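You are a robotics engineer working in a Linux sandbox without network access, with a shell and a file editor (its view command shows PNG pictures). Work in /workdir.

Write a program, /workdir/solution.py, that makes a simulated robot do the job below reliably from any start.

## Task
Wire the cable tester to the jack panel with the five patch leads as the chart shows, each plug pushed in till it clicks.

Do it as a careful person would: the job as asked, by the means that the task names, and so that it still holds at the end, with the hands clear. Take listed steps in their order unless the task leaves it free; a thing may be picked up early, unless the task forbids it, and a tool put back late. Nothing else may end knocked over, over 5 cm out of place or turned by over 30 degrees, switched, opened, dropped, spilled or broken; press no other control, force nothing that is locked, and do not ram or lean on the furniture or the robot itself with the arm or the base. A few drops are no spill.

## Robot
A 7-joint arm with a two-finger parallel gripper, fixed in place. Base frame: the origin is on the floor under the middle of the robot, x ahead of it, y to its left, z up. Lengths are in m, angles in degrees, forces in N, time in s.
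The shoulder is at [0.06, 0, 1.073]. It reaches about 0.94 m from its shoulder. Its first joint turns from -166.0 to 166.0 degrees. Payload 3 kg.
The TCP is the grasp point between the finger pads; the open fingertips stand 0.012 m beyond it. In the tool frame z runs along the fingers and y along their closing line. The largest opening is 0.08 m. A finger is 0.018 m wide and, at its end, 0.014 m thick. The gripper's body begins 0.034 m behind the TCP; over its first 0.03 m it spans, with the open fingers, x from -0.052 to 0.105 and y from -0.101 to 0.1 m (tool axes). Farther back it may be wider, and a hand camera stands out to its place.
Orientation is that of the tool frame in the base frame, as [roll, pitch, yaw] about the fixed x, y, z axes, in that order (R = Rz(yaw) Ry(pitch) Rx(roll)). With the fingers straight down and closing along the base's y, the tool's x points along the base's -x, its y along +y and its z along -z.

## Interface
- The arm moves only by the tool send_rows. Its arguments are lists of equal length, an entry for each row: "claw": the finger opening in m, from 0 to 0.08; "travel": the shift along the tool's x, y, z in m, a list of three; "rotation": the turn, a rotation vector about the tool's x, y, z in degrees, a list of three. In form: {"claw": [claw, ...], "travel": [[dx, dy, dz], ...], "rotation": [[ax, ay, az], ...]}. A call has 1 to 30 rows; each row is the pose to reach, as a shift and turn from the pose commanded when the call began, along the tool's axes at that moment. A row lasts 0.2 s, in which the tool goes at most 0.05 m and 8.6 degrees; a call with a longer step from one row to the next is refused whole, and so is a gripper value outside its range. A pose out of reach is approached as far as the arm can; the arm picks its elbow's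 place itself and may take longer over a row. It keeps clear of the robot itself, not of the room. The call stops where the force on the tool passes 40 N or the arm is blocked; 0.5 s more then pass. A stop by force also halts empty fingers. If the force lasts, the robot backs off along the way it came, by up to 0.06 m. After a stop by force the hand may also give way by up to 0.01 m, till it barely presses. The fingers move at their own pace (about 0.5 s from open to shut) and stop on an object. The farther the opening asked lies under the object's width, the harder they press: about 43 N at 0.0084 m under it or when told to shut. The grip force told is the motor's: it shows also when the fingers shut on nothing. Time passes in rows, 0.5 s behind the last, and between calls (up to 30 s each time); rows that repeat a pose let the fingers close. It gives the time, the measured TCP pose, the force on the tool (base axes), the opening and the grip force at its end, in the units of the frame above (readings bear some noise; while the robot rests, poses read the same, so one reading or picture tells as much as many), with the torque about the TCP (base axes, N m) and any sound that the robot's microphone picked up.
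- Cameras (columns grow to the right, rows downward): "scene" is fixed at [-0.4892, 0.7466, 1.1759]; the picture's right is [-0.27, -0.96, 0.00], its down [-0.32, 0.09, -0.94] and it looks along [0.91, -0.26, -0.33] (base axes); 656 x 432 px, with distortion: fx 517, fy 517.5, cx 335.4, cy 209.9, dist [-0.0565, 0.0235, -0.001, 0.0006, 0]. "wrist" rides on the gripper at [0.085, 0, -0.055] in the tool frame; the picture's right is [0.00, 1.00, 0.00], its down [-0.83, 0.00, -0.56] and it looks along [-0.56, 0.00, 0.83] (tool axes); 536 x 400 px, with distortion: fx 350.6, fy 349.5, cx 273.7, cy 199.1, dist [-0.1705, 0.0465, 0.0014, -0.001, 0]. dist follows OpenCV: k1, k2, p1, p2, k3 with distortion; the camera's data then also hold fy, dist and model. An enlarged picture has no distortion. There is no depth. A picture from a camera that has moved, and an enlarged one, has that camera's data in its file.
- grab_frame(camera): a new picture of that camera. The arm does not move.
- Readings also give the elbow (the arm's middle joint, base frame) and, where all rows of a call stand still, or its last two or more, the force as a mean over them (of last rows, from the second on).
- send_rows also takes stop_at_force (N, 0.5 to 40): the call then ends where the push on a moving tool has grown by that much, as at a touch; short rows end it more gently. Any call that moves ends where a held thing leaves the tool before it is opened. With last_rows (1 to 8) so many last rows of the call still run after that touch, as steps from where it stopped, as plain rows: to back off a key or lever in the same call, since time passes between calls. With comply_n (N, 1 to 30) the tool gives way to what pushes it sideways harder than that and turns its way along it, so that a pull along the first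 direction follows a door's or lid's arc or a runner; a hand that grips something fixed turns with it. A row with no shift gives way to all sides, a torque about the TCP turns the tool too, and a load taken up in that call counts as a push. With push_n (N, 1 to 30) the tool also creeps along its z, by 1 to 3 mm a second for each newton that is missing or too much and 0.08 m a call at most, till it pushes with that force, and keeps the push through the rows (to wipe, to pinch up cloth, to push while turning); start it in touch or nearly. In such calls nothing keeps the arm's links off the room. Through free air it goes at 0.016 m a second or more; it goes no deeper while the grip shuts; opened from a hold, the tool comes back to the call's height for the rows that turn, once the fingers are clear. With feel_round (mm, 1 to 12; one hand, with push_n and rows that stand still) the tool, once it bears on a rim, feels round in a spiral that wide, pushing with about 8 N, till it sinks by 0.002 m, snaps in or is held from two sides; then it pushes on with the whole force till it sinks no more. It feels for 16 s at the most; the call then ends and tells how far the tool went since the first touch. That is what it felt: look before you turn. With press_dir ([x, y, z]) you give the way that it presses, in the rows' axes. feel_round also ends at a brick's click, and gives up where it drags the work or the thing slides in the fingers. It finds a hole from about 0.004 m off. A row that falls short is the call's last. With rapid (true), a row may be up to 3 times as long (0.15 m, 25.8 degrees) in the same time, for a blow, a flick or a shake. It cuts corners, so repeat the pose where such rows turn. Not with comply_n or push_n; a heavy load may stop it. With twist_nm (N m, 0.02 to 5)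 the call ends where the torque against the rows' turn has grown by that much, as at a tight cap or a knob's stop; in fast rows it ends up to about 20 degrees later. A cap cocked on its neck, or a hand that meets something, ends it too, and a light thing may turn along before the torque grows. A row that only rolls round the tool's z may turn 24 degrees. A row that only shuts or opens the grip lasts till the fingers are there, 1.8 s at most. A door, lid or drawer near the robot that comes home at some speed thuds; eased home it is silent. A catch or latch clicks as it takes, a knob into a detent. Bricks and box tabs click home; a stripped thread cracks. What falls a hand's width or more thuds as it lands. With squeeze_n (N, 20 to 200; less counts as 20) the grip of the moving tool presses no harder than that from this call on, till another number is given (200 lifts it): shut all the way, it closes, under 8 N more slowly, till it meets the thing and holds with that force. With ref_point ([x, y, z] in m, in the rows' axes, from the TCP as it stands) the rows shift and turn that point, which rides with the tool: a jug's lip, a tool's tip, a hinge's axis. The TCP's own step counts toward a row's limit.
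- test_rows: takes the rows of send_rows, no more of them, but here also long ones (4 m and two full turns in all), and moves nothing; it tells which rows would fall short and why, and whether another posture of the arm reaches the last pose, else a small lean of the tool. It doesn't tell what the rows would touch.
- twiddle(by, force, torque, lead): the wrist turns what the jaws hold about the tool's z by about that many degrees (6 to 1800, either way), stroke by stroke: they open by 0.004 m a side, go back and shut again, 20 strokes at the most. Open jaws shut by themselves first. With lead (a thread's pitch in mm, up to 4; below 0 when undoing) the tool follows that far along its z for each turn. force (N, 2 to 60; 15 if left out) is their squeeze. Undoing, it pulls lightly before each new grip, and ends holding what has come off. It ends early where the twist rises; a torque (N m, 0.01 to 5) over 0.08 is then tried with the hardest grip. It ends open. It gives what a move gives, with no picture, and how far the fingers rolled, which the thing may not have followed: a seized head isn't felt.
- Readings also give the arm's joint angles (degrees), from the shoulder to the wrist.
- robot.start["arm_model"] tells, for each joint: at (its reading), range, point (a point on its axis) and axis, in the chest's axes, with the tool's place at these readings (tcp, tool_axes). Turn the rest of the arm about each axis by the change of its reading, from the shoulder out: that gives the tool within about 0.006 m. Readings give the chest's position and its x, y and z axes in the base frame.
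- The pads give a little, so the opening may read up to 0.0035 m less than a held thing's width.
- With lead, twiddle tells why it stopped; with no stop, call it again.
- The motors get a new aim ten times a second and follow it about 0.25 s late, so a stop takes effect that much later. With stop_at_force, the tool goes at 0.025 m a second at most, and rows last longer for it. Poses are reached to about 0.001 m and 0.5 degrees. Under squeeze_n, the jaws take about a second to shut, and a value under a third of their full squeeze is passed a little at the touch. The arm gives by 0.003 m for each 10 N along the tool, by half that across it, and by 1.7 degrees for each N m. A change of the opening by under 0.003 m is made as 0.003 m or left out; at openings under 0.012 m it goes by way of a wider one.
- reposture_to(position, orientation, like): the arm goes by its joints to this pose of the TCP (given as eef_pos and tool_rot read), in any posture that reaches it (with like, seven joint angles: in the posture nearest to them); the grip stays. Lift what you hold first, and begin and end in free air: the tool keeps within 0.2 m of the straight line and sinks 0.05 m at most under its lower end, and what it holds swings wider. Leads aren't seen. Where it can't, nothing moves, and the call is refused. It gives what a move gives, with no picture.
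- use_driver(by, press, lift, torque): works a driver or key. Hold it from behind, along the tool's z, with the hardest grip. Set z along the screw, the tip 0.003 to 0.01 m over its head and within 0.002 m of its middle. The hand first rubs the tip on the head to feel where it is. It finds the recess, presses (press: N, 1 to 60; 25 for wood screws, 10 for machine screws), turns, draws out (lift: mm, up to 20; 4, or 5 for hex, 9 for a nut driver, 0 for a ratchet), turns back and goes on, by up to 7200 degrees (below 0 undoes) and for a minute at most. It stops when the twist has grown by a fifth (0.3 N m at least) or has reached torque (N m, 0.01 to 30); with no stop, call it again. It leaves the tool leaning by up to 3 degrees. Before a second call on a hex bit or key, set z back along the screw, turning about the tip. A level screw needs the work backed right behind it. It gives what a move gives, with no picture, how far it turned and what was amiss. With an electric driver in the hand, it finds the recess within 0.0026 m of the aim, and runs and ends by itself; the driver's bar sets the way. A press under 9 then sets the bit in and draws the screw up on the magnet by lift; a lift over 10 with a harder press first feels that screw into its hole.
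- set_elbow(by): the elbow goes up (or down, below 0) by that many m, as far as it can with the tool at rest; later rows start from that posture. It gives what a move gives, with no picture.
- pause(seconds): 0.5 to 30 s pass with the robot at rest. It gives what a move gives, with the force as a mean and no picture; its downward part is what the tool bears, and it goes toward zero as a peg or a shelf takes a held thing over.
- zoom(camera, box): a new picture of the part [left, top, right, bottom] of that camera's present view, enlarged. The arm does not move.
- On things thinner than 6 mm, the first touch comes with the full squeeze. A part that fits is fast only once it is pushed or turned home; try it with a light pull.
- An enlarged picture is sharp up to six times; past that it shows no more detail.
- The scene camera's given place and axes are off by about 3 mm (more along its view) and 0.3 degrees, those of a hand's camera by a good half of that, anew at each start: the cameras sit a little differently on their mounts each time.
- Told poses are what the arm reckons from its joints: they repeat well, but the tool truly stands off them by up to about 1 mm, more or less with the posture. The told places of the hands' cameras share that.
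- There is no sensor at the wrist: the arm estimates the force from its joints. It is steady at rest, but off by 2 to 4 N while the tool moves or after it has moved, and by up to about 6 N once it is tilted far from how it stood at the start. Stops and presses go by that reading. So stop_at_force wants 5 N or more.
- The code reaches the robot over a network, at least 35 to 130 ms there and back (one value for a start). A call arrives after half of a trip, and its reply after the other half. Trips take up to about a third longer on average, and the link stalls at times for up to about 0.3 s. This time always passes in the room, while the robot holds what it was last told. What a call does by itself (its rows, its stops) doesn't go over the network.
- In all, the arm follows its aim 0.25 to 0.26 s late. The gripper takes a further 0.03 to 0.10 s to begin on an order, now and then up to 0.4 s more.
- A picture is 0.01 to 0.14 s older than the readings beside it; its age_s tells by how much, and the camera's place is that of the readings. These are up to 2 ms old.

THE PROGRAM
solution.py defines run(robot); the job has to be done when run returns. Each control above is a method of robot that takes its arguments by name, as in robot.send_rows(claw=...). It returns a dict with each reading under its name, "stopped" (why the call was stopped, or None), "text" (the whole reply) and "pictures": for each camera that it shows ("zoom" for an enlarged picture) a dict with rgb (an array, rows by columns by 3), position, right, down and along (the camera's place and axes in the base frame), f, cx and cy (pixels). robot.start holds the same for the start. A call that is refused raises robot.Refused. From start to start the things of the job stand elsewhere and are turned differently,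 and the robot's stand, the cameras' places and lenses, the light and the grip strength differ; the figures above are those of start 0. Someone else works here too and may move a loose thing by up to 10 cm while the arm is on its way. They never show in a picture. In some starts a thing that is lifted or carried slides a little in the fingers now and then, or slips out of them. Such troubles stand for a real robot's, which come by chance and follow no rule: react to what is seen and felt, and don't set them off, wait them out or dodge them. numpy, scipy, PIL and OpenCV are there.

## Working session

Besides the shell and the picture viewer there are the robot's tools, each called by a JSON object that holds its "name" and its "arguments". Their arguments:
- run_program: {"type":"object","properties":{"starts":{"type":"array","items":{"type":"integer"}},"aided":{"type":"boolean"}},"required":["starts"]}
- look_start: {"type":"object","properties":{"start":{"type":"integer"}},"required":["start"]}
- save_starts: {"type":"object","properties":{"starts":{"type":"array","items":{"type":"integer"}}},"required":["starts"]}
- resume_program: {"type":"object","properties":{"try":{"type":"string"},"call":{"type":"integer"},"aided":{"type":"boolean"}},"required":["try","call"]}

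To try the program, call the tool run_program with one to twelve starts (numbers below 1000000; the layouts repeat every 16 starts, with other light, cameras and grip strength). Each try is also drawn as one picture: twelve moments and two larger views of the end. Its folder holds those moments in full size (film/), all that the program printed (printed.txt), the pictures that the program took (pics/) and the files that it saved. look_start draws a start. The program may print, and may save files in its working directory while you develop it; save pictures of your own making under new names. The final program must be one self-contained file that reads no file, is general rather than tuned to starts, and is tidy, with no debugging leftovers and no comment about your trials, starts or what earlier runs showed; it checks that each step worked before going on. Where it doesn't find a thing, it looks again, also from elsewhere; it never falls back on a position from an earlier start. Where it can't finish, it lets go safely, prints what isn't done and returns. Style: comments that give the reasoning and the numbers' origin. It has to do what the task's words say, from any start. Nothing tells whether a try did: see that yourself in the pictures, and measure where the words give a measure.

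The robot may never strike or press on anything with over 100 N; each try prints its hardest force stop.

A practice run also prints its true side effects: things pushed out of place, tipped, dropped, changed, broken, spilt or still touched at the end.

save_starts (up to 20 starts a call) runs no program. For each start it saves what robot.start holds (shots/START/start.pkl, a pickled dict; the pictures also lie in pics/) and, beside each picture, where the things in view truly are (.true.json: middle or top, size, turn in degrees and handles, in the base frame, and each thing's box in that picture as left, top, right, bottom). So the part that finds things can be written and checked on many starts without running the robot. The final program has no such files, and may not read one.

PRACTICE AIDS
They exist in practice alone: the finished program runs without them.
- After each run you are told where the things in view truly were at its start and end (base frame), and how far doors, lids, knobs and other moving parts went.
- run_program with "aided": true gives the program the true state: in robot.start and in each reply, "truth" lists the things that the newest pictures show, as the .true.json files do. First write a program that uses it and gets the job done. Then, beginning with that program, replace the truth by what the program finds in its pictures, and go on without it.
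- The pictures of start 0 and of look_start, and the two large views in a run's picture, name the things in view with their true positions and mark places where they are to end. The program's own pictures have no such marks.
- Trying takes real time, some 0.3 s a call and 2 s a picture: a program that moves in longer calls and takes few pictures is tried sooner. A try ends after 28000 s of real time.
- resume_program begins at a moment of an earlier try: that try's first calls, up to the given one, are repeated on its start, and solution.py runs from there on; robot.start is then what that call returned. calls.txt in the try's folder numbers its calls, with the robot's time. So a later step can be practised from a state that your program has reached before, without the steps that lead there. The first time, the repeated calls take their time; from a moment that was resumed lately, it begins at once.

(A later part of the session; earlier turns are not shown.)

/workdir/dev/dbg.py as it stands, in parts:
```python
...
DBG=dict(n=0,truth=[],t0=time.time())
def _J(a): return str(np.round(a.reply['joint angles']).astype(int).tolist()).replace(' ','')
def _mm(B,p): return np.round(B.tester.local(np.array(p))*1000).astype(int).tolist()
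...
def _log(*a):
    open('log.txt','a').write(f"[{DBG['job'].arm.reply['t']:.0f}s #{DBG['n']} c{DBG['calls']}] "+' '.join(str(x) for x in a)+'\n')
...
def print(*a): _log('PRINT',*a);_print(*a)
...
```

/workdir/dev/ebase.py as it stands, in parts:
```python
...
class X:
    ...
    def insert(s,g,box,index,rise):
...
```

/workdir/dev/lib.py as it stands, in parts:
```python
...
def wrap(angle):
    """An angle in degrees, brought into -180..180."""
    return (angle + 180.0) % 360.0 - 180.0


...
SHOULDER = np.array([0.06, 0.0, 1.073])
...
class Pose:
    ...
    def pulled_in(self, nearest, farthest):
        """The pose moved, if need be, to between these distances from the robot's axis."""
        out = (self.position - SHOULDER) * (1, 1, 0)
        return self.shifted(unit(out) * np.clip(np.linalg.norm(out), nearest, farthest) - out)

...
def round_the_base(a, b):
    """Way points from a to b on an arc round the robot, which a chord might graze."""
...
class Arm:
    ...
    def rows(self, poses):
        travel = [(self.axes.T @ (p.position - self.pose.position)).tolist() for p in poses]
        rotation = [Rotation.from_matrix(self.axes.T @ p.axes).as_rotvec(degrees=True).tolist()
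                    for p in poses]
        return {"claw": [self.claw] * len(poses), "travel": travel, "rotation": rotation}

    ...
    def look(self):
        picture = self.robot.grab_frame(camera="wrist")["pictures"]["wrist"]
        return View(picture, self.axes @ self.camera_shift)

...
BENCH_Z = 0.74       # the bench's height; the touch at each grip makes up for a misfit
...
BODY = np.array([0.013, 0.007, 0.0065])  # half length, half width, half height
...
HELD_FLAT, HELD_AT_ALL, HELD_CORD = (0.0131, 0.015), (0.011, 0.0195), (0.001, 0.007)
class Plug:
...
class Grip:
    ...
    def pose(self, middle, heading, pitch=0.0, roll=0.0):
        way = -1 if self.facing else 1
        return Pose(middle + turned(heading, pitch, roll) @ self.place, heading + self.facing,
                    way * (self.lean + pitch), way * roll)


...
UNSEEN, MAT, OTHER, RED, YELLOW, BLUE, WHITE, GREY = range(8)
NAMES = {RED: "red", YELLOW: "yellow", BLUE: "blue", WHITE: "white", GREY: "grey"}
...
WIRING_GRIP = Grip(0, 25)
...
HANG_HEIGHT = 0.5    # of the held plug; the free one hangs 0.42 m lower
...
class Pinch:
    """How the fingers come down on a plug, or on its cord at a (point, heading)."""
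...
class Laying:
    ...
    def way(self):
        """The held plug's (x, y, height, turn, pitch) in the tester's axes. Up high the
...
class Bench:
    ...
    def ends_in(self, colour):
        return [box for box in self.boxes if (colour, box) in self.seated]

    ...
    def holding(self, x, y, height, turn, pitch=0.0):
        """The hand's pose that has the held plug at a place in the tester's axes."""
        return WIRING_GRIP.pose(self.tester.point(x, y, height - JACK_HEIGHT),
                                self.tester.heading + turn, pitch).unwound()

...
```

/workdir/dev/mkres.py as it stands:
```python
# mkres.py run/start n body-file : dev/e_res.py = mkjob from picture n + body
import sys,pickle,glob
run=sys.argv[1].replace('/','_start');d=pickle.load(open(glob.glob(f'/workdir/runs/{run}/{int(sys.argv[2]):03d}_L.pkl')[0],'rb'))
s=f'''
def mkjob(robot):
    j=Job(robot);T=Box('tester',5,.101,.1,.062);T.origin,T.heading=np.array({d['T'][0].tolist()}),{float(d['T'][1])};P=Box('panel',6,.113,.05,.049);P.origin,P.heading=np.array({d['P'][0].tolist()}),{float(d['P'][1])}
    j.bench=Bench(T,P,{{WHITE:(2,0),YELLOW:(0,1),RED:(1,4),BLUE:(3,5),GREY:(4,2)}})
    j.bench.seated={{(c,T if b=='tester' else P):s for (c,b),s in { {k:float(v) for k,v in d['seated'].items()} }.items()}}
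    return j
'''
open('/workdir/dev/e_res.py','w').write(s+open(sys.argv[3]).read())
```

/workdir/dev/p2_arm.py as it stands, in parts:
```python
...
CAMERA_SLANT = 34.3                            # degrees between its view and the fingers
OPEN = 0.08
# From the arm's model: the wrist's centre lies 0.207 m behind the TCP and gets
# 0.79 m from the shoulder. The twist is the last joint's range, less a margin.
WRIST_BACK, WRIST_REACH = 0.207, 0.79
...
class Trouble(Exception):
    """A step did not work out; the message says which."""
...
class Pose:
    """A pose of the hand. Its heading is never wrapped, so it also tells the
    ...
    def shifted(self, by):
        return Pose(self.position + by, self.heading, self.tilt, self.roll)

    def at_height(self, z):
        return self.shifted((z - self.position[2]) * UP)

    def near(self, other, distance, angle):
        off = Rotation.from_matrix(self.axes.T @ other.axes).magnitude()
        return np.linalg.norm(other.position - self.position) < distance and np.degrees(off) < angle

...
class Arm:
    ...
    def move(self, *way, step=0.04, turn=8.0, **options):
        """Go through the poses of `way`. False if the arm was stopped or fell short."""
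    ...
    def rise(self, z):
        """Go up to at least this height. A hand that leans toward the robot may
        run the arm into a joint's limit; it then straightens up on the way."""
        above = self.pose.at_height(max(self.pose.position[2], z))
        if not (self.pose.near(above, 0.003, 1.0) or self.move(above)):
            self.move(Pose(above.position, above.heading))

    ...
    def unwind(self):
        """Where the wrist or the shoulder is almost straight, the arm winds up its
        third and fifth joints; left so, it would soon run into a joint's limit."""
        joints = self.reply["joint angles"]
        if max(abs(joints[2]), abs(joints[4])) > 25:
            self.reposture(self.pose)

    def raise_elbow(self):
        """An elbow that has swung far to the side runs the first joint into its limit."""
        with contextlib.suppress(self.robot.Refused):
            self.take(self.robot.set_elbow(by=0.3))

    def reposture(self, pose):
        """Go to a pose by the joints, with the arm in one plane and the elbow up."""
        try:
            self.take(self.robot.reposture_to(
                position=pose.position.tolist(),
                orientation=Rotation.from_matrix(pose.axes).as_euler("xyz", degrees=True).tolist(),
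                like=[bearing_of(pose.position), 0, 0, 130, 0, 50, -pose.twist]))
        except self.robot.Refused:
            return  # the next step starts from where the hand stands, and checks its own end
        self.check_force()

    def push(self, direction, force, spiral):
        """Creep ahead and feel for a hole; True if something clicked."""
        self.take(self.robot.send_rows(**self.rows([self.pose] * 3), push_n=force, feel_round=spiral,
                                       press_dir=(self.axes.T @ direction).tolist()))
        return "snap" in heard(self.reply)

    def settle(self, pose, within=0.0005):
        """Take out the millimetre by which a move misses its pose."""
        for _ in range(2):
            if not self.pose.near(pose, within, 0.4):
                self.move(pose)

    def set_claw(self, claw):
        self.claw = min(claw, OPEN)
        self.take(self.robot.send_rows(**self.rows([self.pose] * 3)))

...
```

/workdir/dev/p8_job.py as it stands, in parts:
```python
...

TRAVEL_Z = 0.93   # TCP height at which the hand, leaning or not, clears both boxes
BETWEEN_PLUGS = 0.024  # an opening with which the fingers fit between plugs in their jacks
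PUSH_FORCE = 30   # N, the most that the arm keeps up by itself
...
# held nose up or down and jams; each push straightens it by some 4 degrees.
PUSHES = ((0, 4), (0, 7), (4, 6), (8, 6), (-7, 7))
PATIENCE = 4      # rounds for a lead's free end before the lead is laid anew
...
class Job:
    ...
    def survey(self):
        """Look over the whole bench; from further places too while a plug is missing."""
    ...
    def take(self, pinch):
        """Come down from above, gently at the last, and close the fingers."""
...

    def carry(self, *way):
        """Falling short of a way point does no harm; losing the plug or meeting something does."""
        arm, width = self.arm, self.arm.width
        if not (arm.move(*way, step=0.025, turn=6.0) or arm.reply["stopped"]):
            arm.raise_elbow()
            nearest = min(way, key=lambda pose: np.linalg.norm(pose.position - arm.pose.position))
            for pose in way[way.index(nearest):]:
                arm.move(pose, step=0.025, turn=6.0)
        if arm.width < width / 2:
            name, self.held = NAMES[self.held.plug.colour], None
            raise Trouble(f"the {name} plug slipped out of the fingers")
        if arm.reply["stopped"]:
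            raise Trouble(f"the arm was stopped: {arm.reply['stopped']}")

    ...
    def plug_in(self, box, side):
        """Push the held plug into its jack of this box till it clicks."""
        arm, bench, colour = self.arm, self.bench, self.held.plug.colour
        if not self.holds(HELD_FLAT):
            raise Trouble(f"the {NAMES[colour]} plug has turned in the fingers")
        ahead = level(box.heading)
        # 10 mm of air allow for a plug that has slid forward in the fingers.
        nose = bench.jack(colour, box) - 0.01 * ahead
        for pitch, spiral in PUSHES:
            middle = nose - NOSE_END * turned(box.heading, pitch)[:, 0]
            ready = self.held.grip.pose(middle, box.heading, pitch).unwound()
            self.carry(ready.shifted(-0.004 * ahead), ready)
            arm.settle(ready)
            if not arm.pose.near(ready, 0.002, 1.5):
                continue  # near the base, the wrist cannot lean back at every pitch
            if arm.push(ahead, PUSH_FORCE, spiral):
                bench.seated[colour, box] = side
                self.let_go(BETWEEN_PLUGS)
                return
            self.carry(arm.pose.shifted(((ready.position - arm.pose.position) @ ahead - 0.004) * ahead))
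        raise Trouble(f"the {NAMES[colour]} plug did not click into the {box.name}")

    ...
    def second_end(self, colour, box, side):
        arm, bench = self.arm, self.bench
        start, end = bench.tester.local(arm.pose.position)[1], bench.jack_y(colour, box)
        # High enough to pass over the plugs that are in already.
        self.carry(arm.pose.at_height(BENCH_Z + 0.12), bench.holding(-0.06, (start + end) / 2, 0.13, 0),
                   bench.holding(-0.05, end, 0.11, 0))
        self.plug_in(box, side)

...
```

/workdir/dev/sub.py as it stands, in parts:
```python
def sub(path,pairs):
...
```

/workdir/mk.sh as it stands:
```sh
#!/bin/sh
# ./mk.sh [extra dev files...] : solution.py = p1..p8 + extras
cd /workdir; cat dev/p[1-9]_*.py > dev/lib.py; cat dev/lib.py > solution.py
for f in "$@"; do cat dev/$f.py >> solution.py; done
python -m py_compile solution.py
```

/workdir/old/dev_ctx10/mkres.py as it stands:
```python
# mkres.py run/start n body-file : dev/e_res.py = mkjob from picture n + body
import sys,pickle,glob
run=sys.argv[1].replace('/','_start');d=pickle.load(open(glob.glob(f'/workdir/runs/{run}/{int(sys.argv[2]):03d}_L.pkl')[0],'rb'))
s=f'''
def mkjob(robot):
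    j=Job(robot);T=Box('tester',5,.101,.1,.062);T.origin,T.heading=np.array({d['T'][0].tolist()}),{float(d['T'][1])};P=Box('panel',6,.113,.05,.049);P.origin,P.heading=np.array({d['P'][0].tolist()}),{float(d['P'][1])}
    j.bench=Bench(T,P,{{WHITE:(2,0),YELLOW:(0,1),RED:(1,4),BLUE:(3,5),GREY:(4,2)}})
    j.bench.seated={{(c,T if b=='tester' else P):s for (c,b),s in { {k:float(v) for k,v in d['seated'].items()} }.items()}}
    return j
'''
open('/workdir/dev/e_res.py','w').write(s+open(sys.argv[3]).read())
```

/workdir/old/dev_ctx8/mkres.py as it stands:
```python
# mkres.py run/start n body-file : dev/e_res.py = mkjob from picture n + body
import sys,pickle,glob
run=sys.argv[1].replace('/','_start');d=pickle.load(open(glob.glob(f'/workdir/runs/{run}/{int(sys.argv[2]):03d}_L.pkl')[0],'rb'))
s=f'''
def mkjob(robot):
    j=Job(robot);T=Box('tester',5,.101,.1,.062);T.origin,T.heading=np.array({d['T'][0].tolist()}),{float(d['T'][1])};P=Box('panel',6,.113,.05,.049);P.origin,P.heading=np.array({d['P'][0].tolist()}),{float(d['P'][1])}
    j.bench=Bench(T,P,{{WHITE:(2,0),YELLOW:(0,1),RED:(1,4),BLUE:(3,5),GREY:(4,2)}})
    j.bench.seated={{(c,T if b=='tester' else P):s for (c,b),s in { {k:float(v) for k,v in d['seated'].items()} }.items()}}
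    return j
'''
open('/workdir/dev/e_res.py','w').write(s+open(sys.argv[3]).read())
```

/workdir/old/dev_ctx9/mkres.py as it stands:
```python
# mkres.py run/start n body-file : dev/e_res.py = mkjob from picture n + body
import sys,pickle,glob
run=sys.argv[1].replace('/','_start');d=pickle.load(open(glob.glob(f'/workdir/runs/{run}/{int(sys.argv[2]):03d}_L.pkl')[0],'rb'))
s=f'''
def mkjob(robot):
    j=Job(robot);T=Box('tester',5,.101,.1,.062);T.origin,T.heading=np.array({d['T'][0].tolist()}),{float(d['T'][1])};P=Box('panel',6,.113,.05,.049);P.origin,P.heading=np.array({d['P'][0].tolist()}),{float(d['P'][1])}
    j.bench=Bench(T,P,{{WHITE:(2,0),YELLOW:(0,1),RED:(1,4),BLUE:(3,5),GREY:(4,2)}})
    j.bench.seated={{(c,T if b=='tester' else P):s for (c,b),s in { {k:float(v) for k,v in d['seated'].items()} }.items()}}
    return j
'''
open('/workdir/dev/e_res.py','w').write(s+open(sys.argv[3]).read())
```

```bash
cd /workdir && python dev/brief.py 051/90 yellow | cut -c1-200; python - <<'EOF'
import sys;sys.path.insert(0,'dev')
from sub import sub
sub('dev/p2_arm.py',[(('''    def raise_elbow(self):''','''    def reposture(self, pose):'''),'''    def untangle(self):
        """Get the arm away from a joint's limit: up into free air, and the elbow up."""
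        self.rise(TRAVEL_Z)
        with contextlib.suppress(self.robot.Refused):
            self.take(self.robot.set_elbow(by=0.3))
        self.unwind()

'''),
('''OPEN = 0.08
''','''OPEN = 0.08
TRAVEL_Z = 0.93  # TCP height at which the hand, leaning or not, clears both boxes
''')])
sub('dev/p8_job.py',[
('''TRAVEL_Z = 0.93   # TCP height at which the hand, leaning or not, clears both boxes
''',''),
('PUSHES = ((0, 4), (0, 7), (4, 6), (8, 6), (-7, 7))','PUSHES = ((0, 4), (0, 7), (4, 6), (-5, 6), (9, 6), (-11, 7))'),
(('''        if not (arm.move(*way, step=0.025, turn=6.0) or arm.reply["stopped"]):''','''        if arm.width < width / 2'''),
'''        arm.move(*way, step=0.025, turn=6.0)
        if not (arm.reply["stopped"] or arm.pose.near(way[-1], 0.02, 10)):
            nearest = min(way, key=lambda pose: np.linalg.norm(pose.position - arm.pose.position))
            arm.untangle()
            arm.move(nearest.at_height(arm.pose.position[2]), *way[way.index(nearest):], step=0.025, turn=6.0)
'''),
('''            if arm.push(ahead, PUSH_FORCE, spiral):
''','''            clicked = arm.push(ahead, PUSH_FORCE, spiral)
            if not clicked and (arm.pose.position - ready.position) @ ahead > 0.0295:
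                # A plug is home after 23 mm. This one is held so near its nose that
                # the fingers have met the box; the jack holds it while they go back.
                arm.set_claw(HELD_AT_ALL[1])
                arm.move(arm.pose.shifted(-0.007 * ahead))
                arm.set_claw(0.0)
                self.check_hold(HELD_AT_ALL[0])
                clicked = arm.push(ahead, PUSH_FORCE, 1)
            if clicked:
'''),
('''        if arm.width < width / 2:
            name, self.held = NAMES[self.held.plug.colour], None
            raise Trouble(f"the {name} plug slipped out of the fingers")
''','''        self.check_hold(width / 2)
'''),
('''    def carry(self, *way):
        """Falling short of a way point does no harm; losing the plug or meeting something does."""
''','''    def check_hold(self, least_width):
        if self.arm.width < least_width:
            name, self.held = NAMES[self.held.plug.colour], None
            raise Trouble(f"the {name} plug slipped out of the fingers")

    def carry(self, *way):
        """Take the plug through these poses; where a joint's limit ends that, once more from above."""
'''),
])
EOF
sed -n '/def sub/,$p' dev/sub.py; sed -n '/def untangle/,/def push/p' dev/p2_arm.py; sed -n '/def check_hold/,/def let_go/p' dev/p8_job.py; grep -n "push 30" runs/051_start80/log.txt | sed -n '2,4p' | cut -c1-100; sed -n '126,133p' runs/051_start80/calls.txt
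```

```text
c212  y[-95,52]h154 y[-69,103]h152 > 180,0,0,tw-41 w13.4 sd
c234  y[-100,45]h174 y[-129,142]h150 > 0,25,-15,tw116 w13.4 LP1/0.28 pT23.5
c262  yP y[-148,-12]h22 > 0,0,0,cord,tw123 w2.9 sd short  short  short 
c287  yP y[-153,-17]h28 > 0,0,0,cord,tw129 w2.9 sd
c311  yP y[-149,-4]h24 > 0,0,0,cord,tw126 w2.9 sd
c334  yP y[-144,3]h22 > 0,25,0,cord,tw34 short  w2.9 sd short 
c360  yP y[-150,16]h32 > UNPLUG HEARD  LT1 0.28 pT24.
c384  yT y[-144,235]h38 > 0,25,0,tw1 w13.4 pT22.1
def sub(path,pairs):
    s=open(path).read()
    for a,b in pairs:
        if isinstance(a,tuple):
            i=s.index(a[0]);j=s.index(a[1],i) if a[1] else len(s);s=s[:i]+b+s[j:]
        else:
            assert s.count(a)==1,(path,a,s.count(a));s=s.replace(a,b)
    open(path,'w').write(s)
    def untangle(self):
        """Get the arm away from a joint's limit: up into free air, and the elbow up."""
        self.rise(TRAVEL_Z)
        with contextlib.suppress(self.robot.Refused):
            self.take(self.robot.set_elbow(by=0.3))
        self.unwind()

    def reposture(self, pose):
        """Go to a pose by the joints, with the arm in one plane and the elbow up."""
        try:
            self.take(self.robot.reposture_to(
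                position=pose.position.tolist(),
                orientation=Rotation.from_matrix(pose.axes).as_euler("xyz", degrees=True).tolist(),
                like=[bearing_of(pose.position), 0, 0, 130, 0, 50, -pose.twist]))
        except self.robot.Refused:
            return  # the next step starts from where the hand stands, and checks its own end
        self.check_force()

    def push(self, direction, force, spiral):
    def check_hold(self, least_width):
        if self.arm.width < least_width:
            name, self.held = NAMES[self.held.plug.colour], None
            raise Trouble(f"the {name} plug slipped out of the fingers")

    def carry(self, *way):
        """Take the plug through these poses; where a joint's limit ends that, once more from above."""
        arm, width = self.arm, self.arm.width
        arm.move(*way, step=0.025, turn=6.0)
        if not (arm.reply["stopped"] or arm.pose.near(way[-1], 0.02, 10)):
            nearest = min(way, key=lambda pose: np.linalg.norm(pose.position - arm.pose.position))
            arm.untangle()
            arm.move(nearest.at_height(arm.pose.position[2]), *way[way.index(nearest):], step=0.025, turn=6.0)
        self.check_hold(width / 2)
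        if arm.reply["stopped"]:
            raise Trouble(f"the arm was stopped: {arm.reply['stopped']}")

    def let_go(self, claw):
27:[289s #26 c136]   push 30 4 False [31.1 -0.5  0.7] [101,41,-26,120,31,3,7] it sank and bears agai
28:[305s #26 c139]   push 30 7 False [31.3 -0.5  0.7] [100,41,-25,120,30,4,8] it sank and bears agai
30:[313s #26 c143]   push 30 6 False [31.8 -0.   1.3] [100,41,-24,122,30,-2,9] the force on the tool
126 262.0 s reposture_to
127 262.1 s test_rows
128 264.0 s send_rows
129 264.8 s send_rows
130 267.2 s send_rows
131 268.6 s send_rows
132 272.9 s send_rows
133 274.3 s send_rows
```

```bash
cd /workdir && sed -i 's/                arm.set_claw(HELD_AT_ALL\[1\])\n                arm.move(arm.pose.shifted(-0.007/XX/' dev/p8_job.py && python - <<'EOF'
import sys;sys.path.insert(0,'dev')
from sub import sub
sub('dev/p8_job.py',[('''                arm.set_claw(HELD_AT_ALL[1])
                arm.move(arm.pose.shifted(-0.007''','''                arm.set_claw(BETWEEN_PLUGS)
                arm.move(arm.pose.shifted(-0.007''')])
EOF
cat > dev/b_2.py <<'EOF'
def run(robot):
    j=mkjob(robot);arm,B=j.arm,j.bench;arm.claw=0.0
    c,=[c for c in NAMES if len(B.ends_in(c))==1];first,=B.ends_in(c)
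    j.held=Pinch(Plug(c,arm.pose.position,arm.pose.heading),WIRING_GRIP,0)
    j.second_end(c,B.panel if first is B.tester else B.tester,1);j.survey()
EOF
python dev/mkres.py 051/84 66 dev/b_2.py && ./mk.sh dbg e_res
```

```text
(no output)
```

{"name": "resume_program", "arguments": {"try": "051_start84", "call": 427, "aided": true}}

```text
start 84: the program crashed; ended at 1002 s after 53 calls; force stops 0; side effects: lt blue lead b is still touched; picture: runs/052_start84/film.png
truly, at the start (base frame, m): red patch lead middle [0.297, 0.478, 0.743]; red patch plug middle [0.188, 0.401, 0.746], turned 114.0 degrees; red patch plug middle [0.166, 0.452, 0.746], turned 114.0 degrees; yellow patch lead middle [0.31, 0.413, 0.745]; yellow patch plug middle [0.292, 0.279, 0.747], turned 155.0 degrees; yellow patch plug middle [0.241, 0.303, 0.746], turned 155.0 degrees; white patch lead middle [0.342, 0.307, 0.743]; white patch plug middle [0.436, 0.212, 0.746], turned -147.0 degrees; white patch plug middle [0.389, 0.182, 0.746], turned -147.0 degrees; blue patch lead middle [0.758, 0.095, 0.744]; blue patch plug middle [0.712, -0.028, 0.746], turned 145.0 degrees; blue patch plug middle [0.663, 0.0, 0.746], turned 147.0 degrees; grey patch lead middle [0.801, 0.003, 0.744]; grey patch plug middle [0.813, -0.132, 0.746], turned 174.0 degrees; grey patch plug middle [0.758, -0.12, 0.746], turned 173.0 degrees
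truly, at the end (base frame, m): red patch lead middle [0.44, 0.172, 0.771]; red patch plug middle [0.617, 0.114, 0.785], turned -46.0 degrees; red patch plug middle [0.382, 0.35, 0.785], turned -45.0 degrees; yellow patch lead middle [0.373, 0.203, 0.763]; yellow patch plug middle [0.356, 0.375, 0.785], turned -44.0 degrees; yellow patch plug middle [0.541, 0.191, 0.785], turned -46.0 degrees; white patch lead middle [0.374, 0.185, 0.757]; white patch plug middle [0.407, 0.324, 0.785], turned -44.0 degrees; white patch plug middle [0.516, 0.216, 0.785], turned -46.0 degrees; blue patch lead middle [0.47, 0.134, 0.794]; blue patch plug middle [0.433, 0.299, 0.785], turned 136.0 degrees; blue patch plug middle [0.618, 0.073, 0.833], turned 133.0 degrees; grey patch lead middle [0.423, 0.135, 0.759]; grey patch plug middle [0.458, 0.274, 0.785], turned -44.0 degrees; grey patch plug middle [0.567, 0.165, 0.785], turned -45.0 degrees
Traceback (most recent call last):
  File "solution.py", line 1895, in run
    j.second_end(c,B.panel if first is B.tester else B.tester,1);j.survey()
    ~~~~~~~~~~~~^^^^^^^^^^^^^^^^^^^^^^^^^^^^^^^^^^^^^^^^^^^^^^^^
  File "solution.py", line 1683, in second_end
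    self.plug_in(box, side)
    ~~~~~~~~~~~~^^^^^^^^^^^
  File "solution.py", line 1590, in plug_in
    raise Trouble(f"the {NAMES[colour]} plug did not click into the {box.name}")
<run_path>.Trouble: the blue plug did not click into the panel
```

```bash
cd /workdir && cat runs/052_start84/log.txt | cut -c1-200; head -14 runs/052_start84/joints.txt | cut -c1-100; python dev/mkres.py 051/80 26 dev/b_2.py && ./mk.sh dbg e_res
```

```text
[957s #0 c1]   short [ 84. -23. -11.] 32 [-163,-11,161,151,-56,-11,44]
[960s #0 c4] REFUSED reposture_to it found no way there; nothing moved
[962s #0 c5]   short [ 50. -30. -69.] 3 [-163,-19,158,119,-131,-33,95]
[963s #0 c6]   short [ 33. -11. -67.] 2 [-165,-31,156,117,-114,-32,76]
[964s #0 c7]   short [ 2. -1. 35.] 1 [-163,-26,156,116,-122,-33,85]
[965s #0 c8]   short [ 4. -1. 31.] 1 [-164,-26,158,113,-134,-32,98]
[966s #0 c10] REFUSED reposture_to it found no way there; nothing moved
[967s #0 c11]   short [  35.  -11. -106.] 3 [-164,-26,158,113,-133,-33,96]
[968s #0 c12]   short [ 20.  -7. -58.] 1 [-165,-34,157,112,-119,-32,81]
[969s #0 c13]   short [ 14.  -7. -38.] 2 [-165,-36,156,113,-111,-32,74]
[970s #0 c14]   short [ 13.  -6. -29.] 2 [-165,-38,156,113,-109,-32,71]
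[971s #0 c15]   short [ 2. -1. 59.] 0 [-163,-32,155,112,-120,-33,83]
[972s #0 c16]   short [ 3. -1. 53.] 1 [-164,-31,157,108,-131,-33,95]
[973s #0 c18] REFUSED reposture_to it found no way there; nothing moved
[974s #0 c19]   short [ 16.  -6. -83.] 2 [-165,-31,158,109,-130,-33,94]
[975s #0 c20]   short [ 11.  -5. -46.] 1 [-165,-36,156,110,-117,-32,79]
[976s #0 c21]   short [  9.  -5. -33.] 2 [-165,-38,156,111,-112,-32,75]
[976s #0 c22]   short [  9.  -5. -27.] 1 [-164,-39,154,114,-104,-33,67]
[977s #0 c23]   short [ 1. -2. 63.] 0 [-164,-33,155,112,-118,-33,81]
[978s #0 c24]   short [ 3. -1. 55.] 1 [-164,-32,157,108,-130,-33,94]
[979s #0 c26] REFUSED reposture_to it found no way there; nothing moved
[980s #0 c27]   short [ 12.  -6. -84.] 2 [-165,-32,158,108,-129,-32,92]
[981s #0 c28]   short [  9.  -5. -55.] 1 [-165,-35,156,112,-114,-32,76]
[982s #0 c29]   short [  8.  -6. -47.] 2 [-165,-36,156,113,-109,-32,72]
[983s #0 c30]   short [  9.  -4. -30.] 1 [-164,-38,154,111,-110,-33,74]
[984s #0 c31]   short [ 2.  0. 57.] 0 [-164,-32,155,110,-122,-33,85]
[985s #0 c32]   short [ 4. -0. 50.] 1 [-164,-32,157,108,-132,-33,96]
[986s #0 c34] REFUSED reposture_to it found no way there; nothing moved
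[987s #0 c35]   short [ 13.  -4. -84.] 2 [-164,-32,157,108,-132,-33,96]
[988s #0 c36]   short [  8.  -2. -37.] 1 [-165,-38,157,106,-124,-32,87]
[989s #0 c37]   short [  7.  -3. -28.] 1 [-165,-39,157,106,-122,-32,86]
[990s #0 c38]   short [  6.  -3. -30.] 1 [-165,-39,156,110,-112,-32,74]
[991s #0 c39]   short [ 2. -1. 62.] 1 [-164,-33,155,110,-123,-33,86]
[992s #0 c40]   short [ 4. -1. 55.] 1 [-164,-32,157,107,-133,-32,97]
[992s #0 c42] REFUSED reposture_to it found no way there; nothing moved
[994s #0 c43]   short [  8.  -4. -87.] 2 [-165,-32,156,110,-122,-32,85]
[994s #0 c44]   short [  8.  -4. -67.] 2 [-165,-34,155,114,-110,-32,71]
[995s #0 c45]   short [  7.  -6. -56.] 2 [-165,-35,155,116,-102,-32,63]
[996s #0 c46]   short [  9.  -0. -22.] 2 [-164,-40,155,107,-119,-33,84]
[998s #0 c47]   short [ 2.  0. 59.] 1 [-163,-33,156,107,-130,-33,94]
[998s #0 c48]   short [ 3. -0. 55.] 1 [-164,-33,157,106,-134,-33,98]
[999s #0 c50] REFUSED reposture_to it found no way there; nothing moved
[1000s #0 c51]   short [ 12.  -0. -74.] 2 [-162,-33,156,106,-134,-33,99]
[1001s #0 c52]   short [ 12.  -1. -55.] 2 [-164,-36,158,105,-135,-33,100]
[1002s #0 c53]   short [ 11.  -1. -45.] 2 [-163,-37,158,104,-134,-33,100]
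1 send_rows [-163, -11, 161, 151, -56, -11, 44] [0.5275, 0.0783, 0.8712] [-1.3, -1.3, 1.3]
2 send_rows [-116, -19, 112, 132, -122, -26, 117] [0.5271, 0.0783, 0.9302] [-2.1, -1.0, -0.2]
3 set_elbow [-117, -19, 112, 132, -121, -26, 117] [0.5271, 0.0782, 0.9302] [-2.0, -1.3, 0.0]
5 send_rows [-163, -19, 158, 119, -131, -33, 95] [0.561, 0.0853, 0.9292] [-1.1, 0.9, 0.8]
6 send_rows [-165, -31, 156, 117, -114, -32, 76] [0.5878, 0.0755, 0.8608] [-2.0, 0.2, -0.4]
7 send_rows [-163, -26, 156, 116, -122, -33, 85] [0.5856, 0.0764, 0.8947] [-0.5, 0.5, -0.2]
8 send_rows [-164, -26, 158, 113, -134, -32, 98] [0.5841, 0.0765, 0.8993] [-1.6, -0.2, -1.6]
9 set_elbow [-164, -26, 158, 113, -134, -33, 98] [0.5843, 0.0764, 0.8994] [-2.0, -0.9, -1.6]
11 send_rows [-164, -26, 158, 113, -133, -33, 96] [0.586, 0.0754, 0.8991] [-2.4, -0.3, 0.4]
12 send_rows [-165, -34, 157, 112, -119, -32, 81] [0.6007, 0.0718, 0.8517] [-0.2, 0.0, 0.4]
13 send_rows [-165, -36, 156, 113, -111, -32, 74] [0.6065, 0.0721, 0.8317] [-0.9, 0.6, 1.0]
14 send_rows [-165, -38, 156, 113, -109, -32, 71] [0.6079, 0.0705, 0.8221] [-0.8, 0.5, 0.2]
15 send_rows [-163, -32, 155, 112, -120, -33, 83] [0.6061, 0.0712, 0.8706] [-1.6, -0.1, 0.7]
16 send_rows [-164, -31, 157, 108, -131, -33, 95] [0.6044, 0.0715, 0.8773] [-0.8, 0.1, 0.4]
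```

{"name": "resume_program", "arguments": {"try": "051_start80", "call": 131, "aided": true}}

```text
start 80: the program ran to its end; ended at 310 s after 21 calls; force stops 0; side effects: none; picture: runs/053_start80/film.png
truly, at the start (base frame, m): red patch lead middle [0.281, 0.787, 0.743]; red patch plug middle [0.161, 0.729, 0.746], turned 104.0 degrees; red patch plug middle [0.148, 0.784, 0.746], turned 104.0 degrees; yellow patch lead middle [0.3, 0.542, 0.796]; yellow patch plug middle [0.229, 0.469, 0.747], turned 127.0 degrees; yellow patch plug middle [0.195, 0.514, 0.747], turned 127.0 degrees; white patch lead middle [0.272, 0.456, 0.743]; white patch plug middle [0.353, 0.428, 0.746], turned -118.0 degrees; white patch plug middle [0.327, 0.378, 0.746], turned -118.0 degrees; blue patch lead middle [0.58, 0.277, 0.744]; blue patch plug middle [0.523, 0.228, 0.746], turned 172.0 degrees; blue patch plug middle [0.468, 0.235, 0.746], turned 172.0 degrees; grey patch lead middle [0.681, 0.231, 0.743]; grey patch plug middle [0.635, 0.121, 0.746], turned 165.0 degrees; grey patch plug middle [0.581, 0.136, 0.746], turned 165.0 degrees
truly, at the end (base frame, m): red patch lead middle [0.281, 0.787, 0.743]; red patch plug middle [0.161, 0.729, 0.746], turned 104.0 degrees; red patch plug middle [0.148, 0.784, 0.746], turned 104.0 degrees; yellow patch lead middle [0.302, 0.42, 0.759]; yellow patch plug middle [0.285, 0.588, 0.786], turned -45.0 degrees; yellow patch plug middle [0.471, 0.403, 0.785], turned -45.0 degrees; white patch lead middle [0.271, 0.459, 0.743]; white patch plug middle [0.353, 0.428, 0.746], turned -118.0 degrees; white patch plug middle [0.328, 0.378, 0.746], turned -120.0 degrees; blue patch lead middle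 [0.58, 0.277, 0.744]; blue patch plug middle [0.523, 0.228, 0.746], turned 172.0 degrees; blue patch plug middle [0.468, 0.235, 0.746], turned 172.0 degrees; grey patch lead middle [0.681, 0.231, 0.743]; grey patch plug middle [0.635, 0.121, 0.746], turned 165.0 degrees; grey patch plug middle [0.581, 0.136, 0.746], turned 165.0 degrees
```

```bash
cd /workdir && cat runs/053_start80/log.txt | cut -c1-200; head -14 runs/053_start80/joints.txt | cut -c1-100
```

```text
[275s #1 c4]   in hand [-9.9  0.1  0.6] tilt 88 yaw 0 w 0.0137
[275s #1 c5] STOPPED send_rows ['push_n', 'feel_round', 'press_dir'] stopped in row 3: it sank and bears again, or is held from two sides; the commanded pose is now the measured one [-0.5, 0.4, -0.7] 
[286s #1 c5]   push 30 4 False [31.3  0.7  0.5] [101,41,-26,120,31,4,7] it sank and bears again, or is held from two sides; 
[290s #2 c9]   in hand [-3.3 -0.9  1.2] tilt 89 yaw -1 w 0.0137
[296s #2 c10]   push 30 1 True [ 2.6 -0.4  0.2] [101,40,-26,121,31,4,7] 
[310s #6 c21] survey 3 seated yP yT  | r[30,308]h148 r[0,260]h148 b[-98,-349]h-143 b[-133,-305]h-144 w[-78,-87]h-71 w[-131,-106]h-73 g[-121,-455]h-150 g[-93,-503]h-150
1 send_rows [115, 30, -38, 132, 31, 4, 8] [0.252, 0.5559, 0.8606] [-0.7, -0.1, 0.6]
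2 send_rows [102, 38, -24, 126, 34, -2, 6] [0.263, 0.5658, 0.7953] [-1.4, 0.0, -0.1]
3 send_rows [102, 38, -24, 126, 34, -2, 6] [0.2624, 0.5653, 0.795] [-2.0, 0.5, -0.1]
5 send_rows [101, 41, -26, 120, 31, 4, 7] [0.284, 0.588, 0.7955] [-0.5, 0.4, -0.7]
6 send_rows [102, 41, -27, 120, 31, 4, 8] [0.2841, 0.5879, 0.7955] [-0.7, 0.5, 0.1]
7 send_rows [102, 41, -27, 121, 31, 3, 8] [0.2794, 0.5836, 0.7957] [-0.3, 1.8, -0.8]
8 send_rows [102, 41, -27, 121, 31, 3, 8] [0.2793, 0.5835, 0.7955] [-0.8, 2.4, -0.4]
10 send_rows [101, 40, -26, 121, 31, 4, 7] [0.2814, 0.5851, 0.7957] [-0.7, 0.8, 0.0]
11 send_rows [101, 40, -26, 121, 31, 4, 7] [0.2814, 0.5851, 0.7957] [-0.3, 2.0, 0.0]
12 send_rows [120, 25, -48, 127, 19, 17, 16] [0.2738, 0.5766, 0.929] [1.4, 0.8, 0.1]
13 send_rows [124, 16, -40, 105, 11, 68, -8] [0.0905, 0.5979, 1.0453] [-0.9, -0.7, 0.3]
14 reposture_to [87, 13, 0, 105, 0, 68, 0] [0.0905, 0.5978, 1.0456] [-1.0, 0.7, -0.4]
17 send_rows [69, -19, -15, 142, -5, 62, 4] [0.3114, 0.3327, 1.0441] [-0.9, 1.1, 0.4]
19 send_rows [47, -5, -32, 126, -3, 63, 2] [0.5417, 0.1249, 1.0466] [-1.0, 1.4, 0.6]
```

```bash
cd /workdir; python - <<'EOF'
import sys;sys.path.insert(0,'dev')
from sub import sub
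sub('dev/p2_arm.py',[(('''    def untangle(self):''','''    def reposture(self, pose):'''),'''    def untangle(self):
        """Get the arm away from a joint's limit: up into free air, the hand upright, the elbow up."""
        self.rise(TRAVEL_Z)
        upright = Pose(self.pose.position, self.pose.heading)
        self.move(upright.at_height(max(upright.position[2], TRAVEL_Z)))
        with contextlib.suppress(self.robot.Refused):
            self.take(self.robot.set_elbow(by=0.3))
        self.unwind()

''')])
EOF
python dev/mkres.py 051/84 66 dev/b_2.py && ./mk.sh dbg e_res
```

```text
(no output)
```

{"name": "resume_program", "arguments": {"try": "051_start84", "call": 427, "aided": true}}

```text
start 84: the program crashed; ended at 1008 s after 60 calls; force stops 0; side effects: lt blue lead b is still touched; picture: runs/054_start84/film.png
truly, at the start (base frame, m): red patch lead middle [0.297, 0.478, 0.743]; red patch plug middle [0.188, 0.401, 0.746], turned 114.0 degrees; red patch plug middle [0.166, 0.452, 0.746], turned 114.0 degrees; yellow patch lead middle [0.31, 0.413, 0.745]; yellow patch plug middle [0.292, 0.279, 0.747], turned 155.0 degrees; yellow patch plug middle [0.241, 0.303, 0.746], turned 155.0 degrees; white patch lead middle [0.342, 0.307, 0.743]; white patch plug middle [0.436, 0.212, 0.746], turned -147.0 degrees; white patch plug middle [0.389, 0.182, 0.746], turned -147.0 degrees; blue patch lead middle [0.758, 0.095, 0.744]; blue patch plug middle [0.712, -0.028, 0.746], turned 145.0 degrees; blue patch plug middle [0.663, 0.0, 0.746], turned 147.0 degrees; grey patch lead middle [0.801, 0.003, 0.744]; grey patch plug middle [0.813, -0.132, 0.746], turned 174.0 degrees; grey patch plug middle [0.758, -0.12,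 0.746], turned 173.0 degrees
truly, at the end (base frame, m): red patch lead middle [0.44, 0.172, 0.771]; red patch plug middle [0.617, 0.114, 0.785], turned -46.0 degrees; red patch plug middle [0.382, 0.35, 0.785], turned -44.0 degrees; yellow patch lead middle [0.373, 0.204, 0.763]; yellow patch plug middle [0.356, 0.375, 0.785], turned -44.0 degrees; yellow patch plug middle [0.541, 0.191, 0.785], turned -46.0 degrees; white patch lead middle [0.374, 0.185, 0.757]; white patch plug middle [0.407, 0.324, 0.785], turned -44.0 degrees; white patch plug middle [0.516, 0.216, 0.785], turned -46.0 degrees; blue patch lead middle [0.47, 0.134, 0.794]; blue patch plug middle [0.433, 0.299, 0.785], turned 136.0 degrees; blue patch plug middle [0.618, 0.073, 0.835], turned 133.0 degrees; grey patch lead middle [0.423, 0.135, 0.759]; grey patch plug middle [0.458, 0.274, 0.785], turned -44.0 degrees; grey patch plug middle [0.567, 0.165, 0.785], turned -45.0 degrees
Traceback (most recent call last):
  File "solution.py", line 1897, in run
    j.second_end(c,B.panel if first is B.tester else B.tester,1);j.survey()
    ~~~~~~~~~~~~^^^^^^^^^^^^^^^^^^^^^^^^^^^^^^^^^^^^^^^^^^^^^^^^
  File "solution.py", line 1685, in second_end
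    self.plug_in(box, side)
    ~~~~~~~~~~~~^^^^^^^^^^^
  File "solution.py", line 1592, in plug_in
    raise Trouble(f"the {NAMES[colour]} plug did not click into the {box.name}")
<run_path>.Trouble: the blue plug did not click into the panel
```

```bash
cd /workdir && head -8 runs/054_start84/log.txt | cut -c1-200; head -10 runs/054_start84/joints.txt | cut -c1-100
```

```text
[957s #0 c1]   short [ 84. -22. -11.] 33 [-164,-11,162,151,-56,-10,44]
[960s #0 c3]   short [1. 0. 0.] 0 [-114,-25,108,130,-120,-33,119]
[961s #0 c5] REFUSED reposture_to it found no way there; nothing moved
[963s #0 c6]   short [ 51. -31. -68.] 5 [-164,-19,159,119,-133,-33,99]
[964s #0 c7]   short [ 33. -10. -67.] 3 [-165,-31,156,116,-116,-32,79]
[965s #0 c8]   short [ 1. -1. 47.] 0 [-164,-28,155,116,-121,-33,84]
[966s #0 c9]   short [ 3. -1. 41.] 0 [-164,-28,158,113,-131,-33,96]
[967s #0 c10]   short [ 1. -0. 39.] 0 [-164,-27,159,112,-136,-32,101]
1 send_rows [-164, -11, 162, 151, -56, -10, 44] [0.5275, 0.0776, 0.871] [-1.1, -2.0, 1.0]
2 send_rows [-117, -18, 112, 132, -122, -26, 118] [0.5269, 0.0776, 0.9298] [-1.5, -0.6, -0.2]
3 send_rows [-114, -25, 108, 130, -120, -33, 119] [0.5263, 0.0775, 0.9296] [0.1, -1.0, -1.5]
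4 set_elbow [-114, -25, 108, 130, -120, -32, 119] [0.5262, 0.0775, 0.9296] [-0.1, -1.0, -1.5]
6 send_rows [-164, -19, 159, 119, -133, -33, 99] [0.5601, 0.0858, 0.9281] [-2.3, -1.7, 0.4]
7 send_rows [-165, -31, 156, 116, -116, -32, 79] [0.5876, 0.075, 0.8603] [-2.3, -0.3, -0.6]
8 send_rows [-164, -28, 155, 116, -121, -33, 84] [0.5865, 0.0762, 0.8833] [-1.0, -0.1, -0.8]
9 send_rows [-164, -28, 158, 113, -131, -33, 96] [0.5843, 0.0757, 0.8892] [-2.1, 0.4, 1.6]
10 send_rows [-164, -27, 159, 112, -136, -32, 101] [0.5836, 0.076, 0.8913] [0.0, -1.3, -1.4]
11 set_elbow [-164, -27, 159, 112, -136, -32, 101] [0.5835, 0.076, 0.8912] [0.1, -1.4, -1.4]
```

```bash
cd /workdir; grep -h -B1 -A1 set_elbow runs/051_start{80,81,82,83,85,86,87,88,89,90,91}/joints.txt | cut -c1-82 | head -40; python - <<'EOF'
import glob,re,collections
c=collections.Counter()
for f in glob.glob('/workdir/runs/051_*/log.txt'):
    L=open(f).read().split('\n')
    for i,l in enumerate(L):
        if ' short ' in l and ' short ' not in L[i-1]:
            k=i-1
            while 'REFUSED' in L[k] or 'STOPPED' in L[k]: k-=1
            w=L[k].split('] ',1)[1].split()[0];c[w]+=1
            if w in('lay','w','take'): print(f[14:25],L[k][:60],'|',l[:90])
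print(c)
EOF
```

```text
378 send_rows [-118, -12, 164, 148, -14, -6, 18] [0.4075, 0.3838, 0.8804] [-0.9, 2
379 set_elbow [-118, -12, 164, 148, -14, -5, 18] [0.4074, 0.3839, 0.8805] [-0.8, 2
380 send_rows [-119, -12, 165, 148, -14, -6, 18] [0.4074, 0.3839, 0.8805] [-0.4, 1
--
216 send_rows [-133, -12, 161, 149, -34, -7, 34] [0.478, 0.2846, 0.8737] [-2.2, 1.
217 set_elbow [-133, -12, 161, 149, -34, -7, 34] [0.4781, 0.2838, 0.8736] [-2.1, 0
218 send_rows [-134, -12, 162, 149, -34, -7, 33] [0.4782, 0.2838, 0.8736] [-1.6, 0
--
220 send_rows [-139, -14, 164, 147, -44, -8, 40] [0.4829, 0.2821, 0.8677] [-0.7, -
221 set_elbow [-139, -14, 164, 147, -44, -8, 40] [0.4828, 0.2829, 0.8677] [-0.4, -
222 send_rows [-137, -40, 151, 119, -89, -26, 74] [0.5473, 0.2747, 0.7947] [-1.5, 
--
275 send_rows [60, -2, -77, 174, -16, 6, -105] [0.3472, -0.0602, 0.8111] [-0.2, 0.
276 set_elbow [60, -2, -77, 174, -16, 6, -105] [0.3472, -0.0602, 0.8111] [-0.1, 0.
277 send_rows [64, -1, -80, 174, -14, 6, -107] [0.3472, -0.0603, 0.8103] [-0.7, -0
051_start81 [467s #37 c215]   w 0.0137 F 37.1 dz 0.3 [-94,-38,137,151,-1 | [470s #37 c216]   short [ 61. -17. -13.] 14 [-133,-12,161,149,-34,-7,34]
051_start90 [705s #58 c337]  take yellow 0 25 skew 0 cord twist 34 | [708s #58 c339]   short [-7. -2.  0.] -1 [-59,-70,67,174,79,71,-88]
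051_start80 [552s #40 c242]   w 0.0121 F 38.8 dz 1.0 [-66,-47,135,146,39 | [556s #40 c244]   short [ 0.  2. 58.] 0 [-40,-35,104,155,10,12,113]
051_start80 [840s #59 c377]   w 0.0137 F 39.3 dz 0.1 [-73,-37,136,151,7, | [844s #59 c378]   short [  5.  12. -19.] 2 [-118,-12,164,148,-14,-6,18]
051_start84 [953s #66 c427]   w 0.0134 F 44.6 dz 0.4 [-113,-39,131,157,- | [957s #66 c428]   short [ 84. -23. -11.] 32 [-164,-11,162,151,-56,-10,44]
Counter({'push': 24, 'w': 4, 'set': 4, 'take': 1, 'PRINT': 1})
```

```bash
cd /workdir && python - <<'EOF'
import sys;sys.path.insert(0,'dev')
from sub import sub
sub('dev/p2_arm.py',[(('''    def untangle(self):''','''    def reposture(self, pose):'''),'')])
sub('dev/p8_job.py',[
(('''        """Take the plug through these poses;''','''        self.check_hold(width / 2)'''),
'''        """Falling short of a way point does no harm; losing the plug or meeting something does."""
        arm, width = self.arm, self.arm.width
        while way and not (arm.move(*way, step=0.025, turn=6.0) or arm.reply["stopped"]):
            missed = min(way, key=lambda pose: np.linalg.norm(pose.position - arm.pose.position))
            way = way[way.index(missed) + 1:]
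'''),
('''            arm.settle(ready)
            if not arm.pose.near(ready, 0.002, 1.5):
''','''            arm.settle(ready)
            if not arm.pose.near(ready, 0.02, 10):
                raise Trouble(f"the arm fell short of the {box.name}")
            if not arm.pose.near(ready, 0.002, 1.5):
''')])
EOF
sed -n '/def carry/,/def let_go/p' dev/p8_job.py
```

```text
    def carry(self, *way):
        """Falling short of a way point does no harm; losing the plug or meeting something does."""
        arm, width = self.arm, self.arm.width
        while way and not (arm.move(*way, step=0.025, turn=6.0) or arm.reply["stopped"]):
            missed = min(way, key=lambda pose: np.linalg.norm(pose.position - arm.pose.position))
            way = way[way.index(missed) + 1:]
        self.check_hold(width / 2)
        if arm.reply["stopped"]:
            raise Trouble(f"the arm was stopped: {arm.reply['stopped']}")

    def let_go(self, claw):
```

```bash
cd /workdir && cat > dev/b_over.py <<'EOF'
def run(robot):
    j=mkjob(robot);arm,B=j.arm,j.bench;T=B.tester;arm.claw=0.0;B.seated={}
    j.held=Pinch(Plug(YELLOW,arm.pose.position,arm.pose.heading),WIRING_GRIP,0)
    _log('shoulder',_mm(B,SHOULDER))
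    def tell(tag):
        arm.look();tr=DBG['truth']+robot.grab_frame(camera='scene')['truth']
        ys={tuple(t['centre']):t for t in tr if t['name'].startswith('yellow')}
        _log('=>',tag,arm.width,*[f"{_mm(B,t['centre'])} y{wrap(t.get('yaw',0)+90-T.heading):.0f} t{t.get('tilt')} {t.get('foot_top_z')}" for t in ys.values()],_J(arm))
    low=arm.pose.at_height(BENCH_Z+0.07);upright=Pose(low.position,low.heading)
    j.carry(low,upright.at_height(BENCH_Z+0.13),upright.at_height(BENCH_Z+HANG_HEIGHT).pulled_in(0.36,0.58))
    j.carry(*round_the_base(arm.pose,B.holding(-0.18,Y,HANG_HEIGHT,0,-25)));arm.unwind();robot.pause(seconds=2);tell('hang')
    j.carry(B.holding(-0.18,Y,0.12,0,-25),B.holding(X,Y,0.05,0,0),B.holding(X,Y,0.02,0,0));tell('in')
    arm.move(B.holding(X,Y,BODY[2]+0.002,0,0),step=0.004,stop_at_force=6)
    for k in range(2):
        arm.claw=0.024;rows=arm.rows([arm.pose]*6);arm.take(robot.send_rows(**rows));tell('open')
        arm.set_claw(0);tell('shut')
X,Y=-0.08,0.36
EOF
python dev/mkres.py 043/44 26 dev/b_over.py && ./mk.sh dbg e_res
```

```text
(no output)
```

{"name": "resume_program", "arguments": {"try": "043_start44", "call": 125, "aided": true}}

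```text
start 44: the program ran to its end; ended at 276 s after 22 calls; force stops 0; side effects: none; picture: runs/055_start44/film.png
truly, at the start (base frame, m): red patch lead middle [0.264, 0.462, 0.743]; red patch plug middle [0.171, 0.367, 0.746], turned 124.0 degrees; red patch plug middle [0.14, 0.413, 0.746], turned 123.0 degrees; yellow patch lead middle [0.37, 0.394, 0.811]; yellow patch plug middle [0.341, 0.312, 0.747], turned 133.0 degrees; yellow patch plug middle [0.303, 0.353, 0.748], turned 133.0 degrees; white patch lead middle [0.396, 0.23, 0.743]; white patch plug middle [0.512, 0.156, 0.746], turned -154.0 degrees; white patch plug middle [0.462, 0.131, 0.746], turned -154.0 degrees; blue patch lead middle [0.724, 0.062, 0.743]; blue patch plug middle [0.657, -0.051, 0.746], turned 141.0 degrees; blue patch plug middle [0.614, -0.016, 0.746], turned 141.0 degrees; grey patch lead middle [0.848, -0.069, 0.743]; grey patch plug middle [0.748, -0.158, 0.746], turned 120.0 degrees; grey patch plug middle [0.721, -0.109, 0.746], turned 120.0 degrees
truly, at the end (base frame, m): red patch lead middle [0.264, 0.462, 0.743]; red patch plug middle [0.171, 0.367, 0.746], turned 124.0 degrees; red patch plug middle [0.14, 0.413, 0.746], turned 123.0 degrees; yellow patch plug middle [0.042, 0.449, 0.76], turned 62.0 degrees; white patch lead middle [0.395, 0.227, 0.743]; white patch plug middle [0.513, 0.155, 0.746], turned -152.0 degrees; white patch plug middle [0.463, 0.132, 0.746], turned -154.0 degrees; blue patch lead middle [0.724, 0.062, 0.743]; blue patch plug middle [0.657, -0.051, 0.746], turned 141.0 degrees; blue patch plug middle [0.614, -0.016, 0.746], turned 141.0 degrees; grey patch lead middle [0.848, -0.069, 0.743];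 grey patch plug middle [0.748, -0.158, 0.746], turned 120.0 degrees; grey patch plug middle [0.721, -0.109, 0.746], turned 120.0 degrees
```

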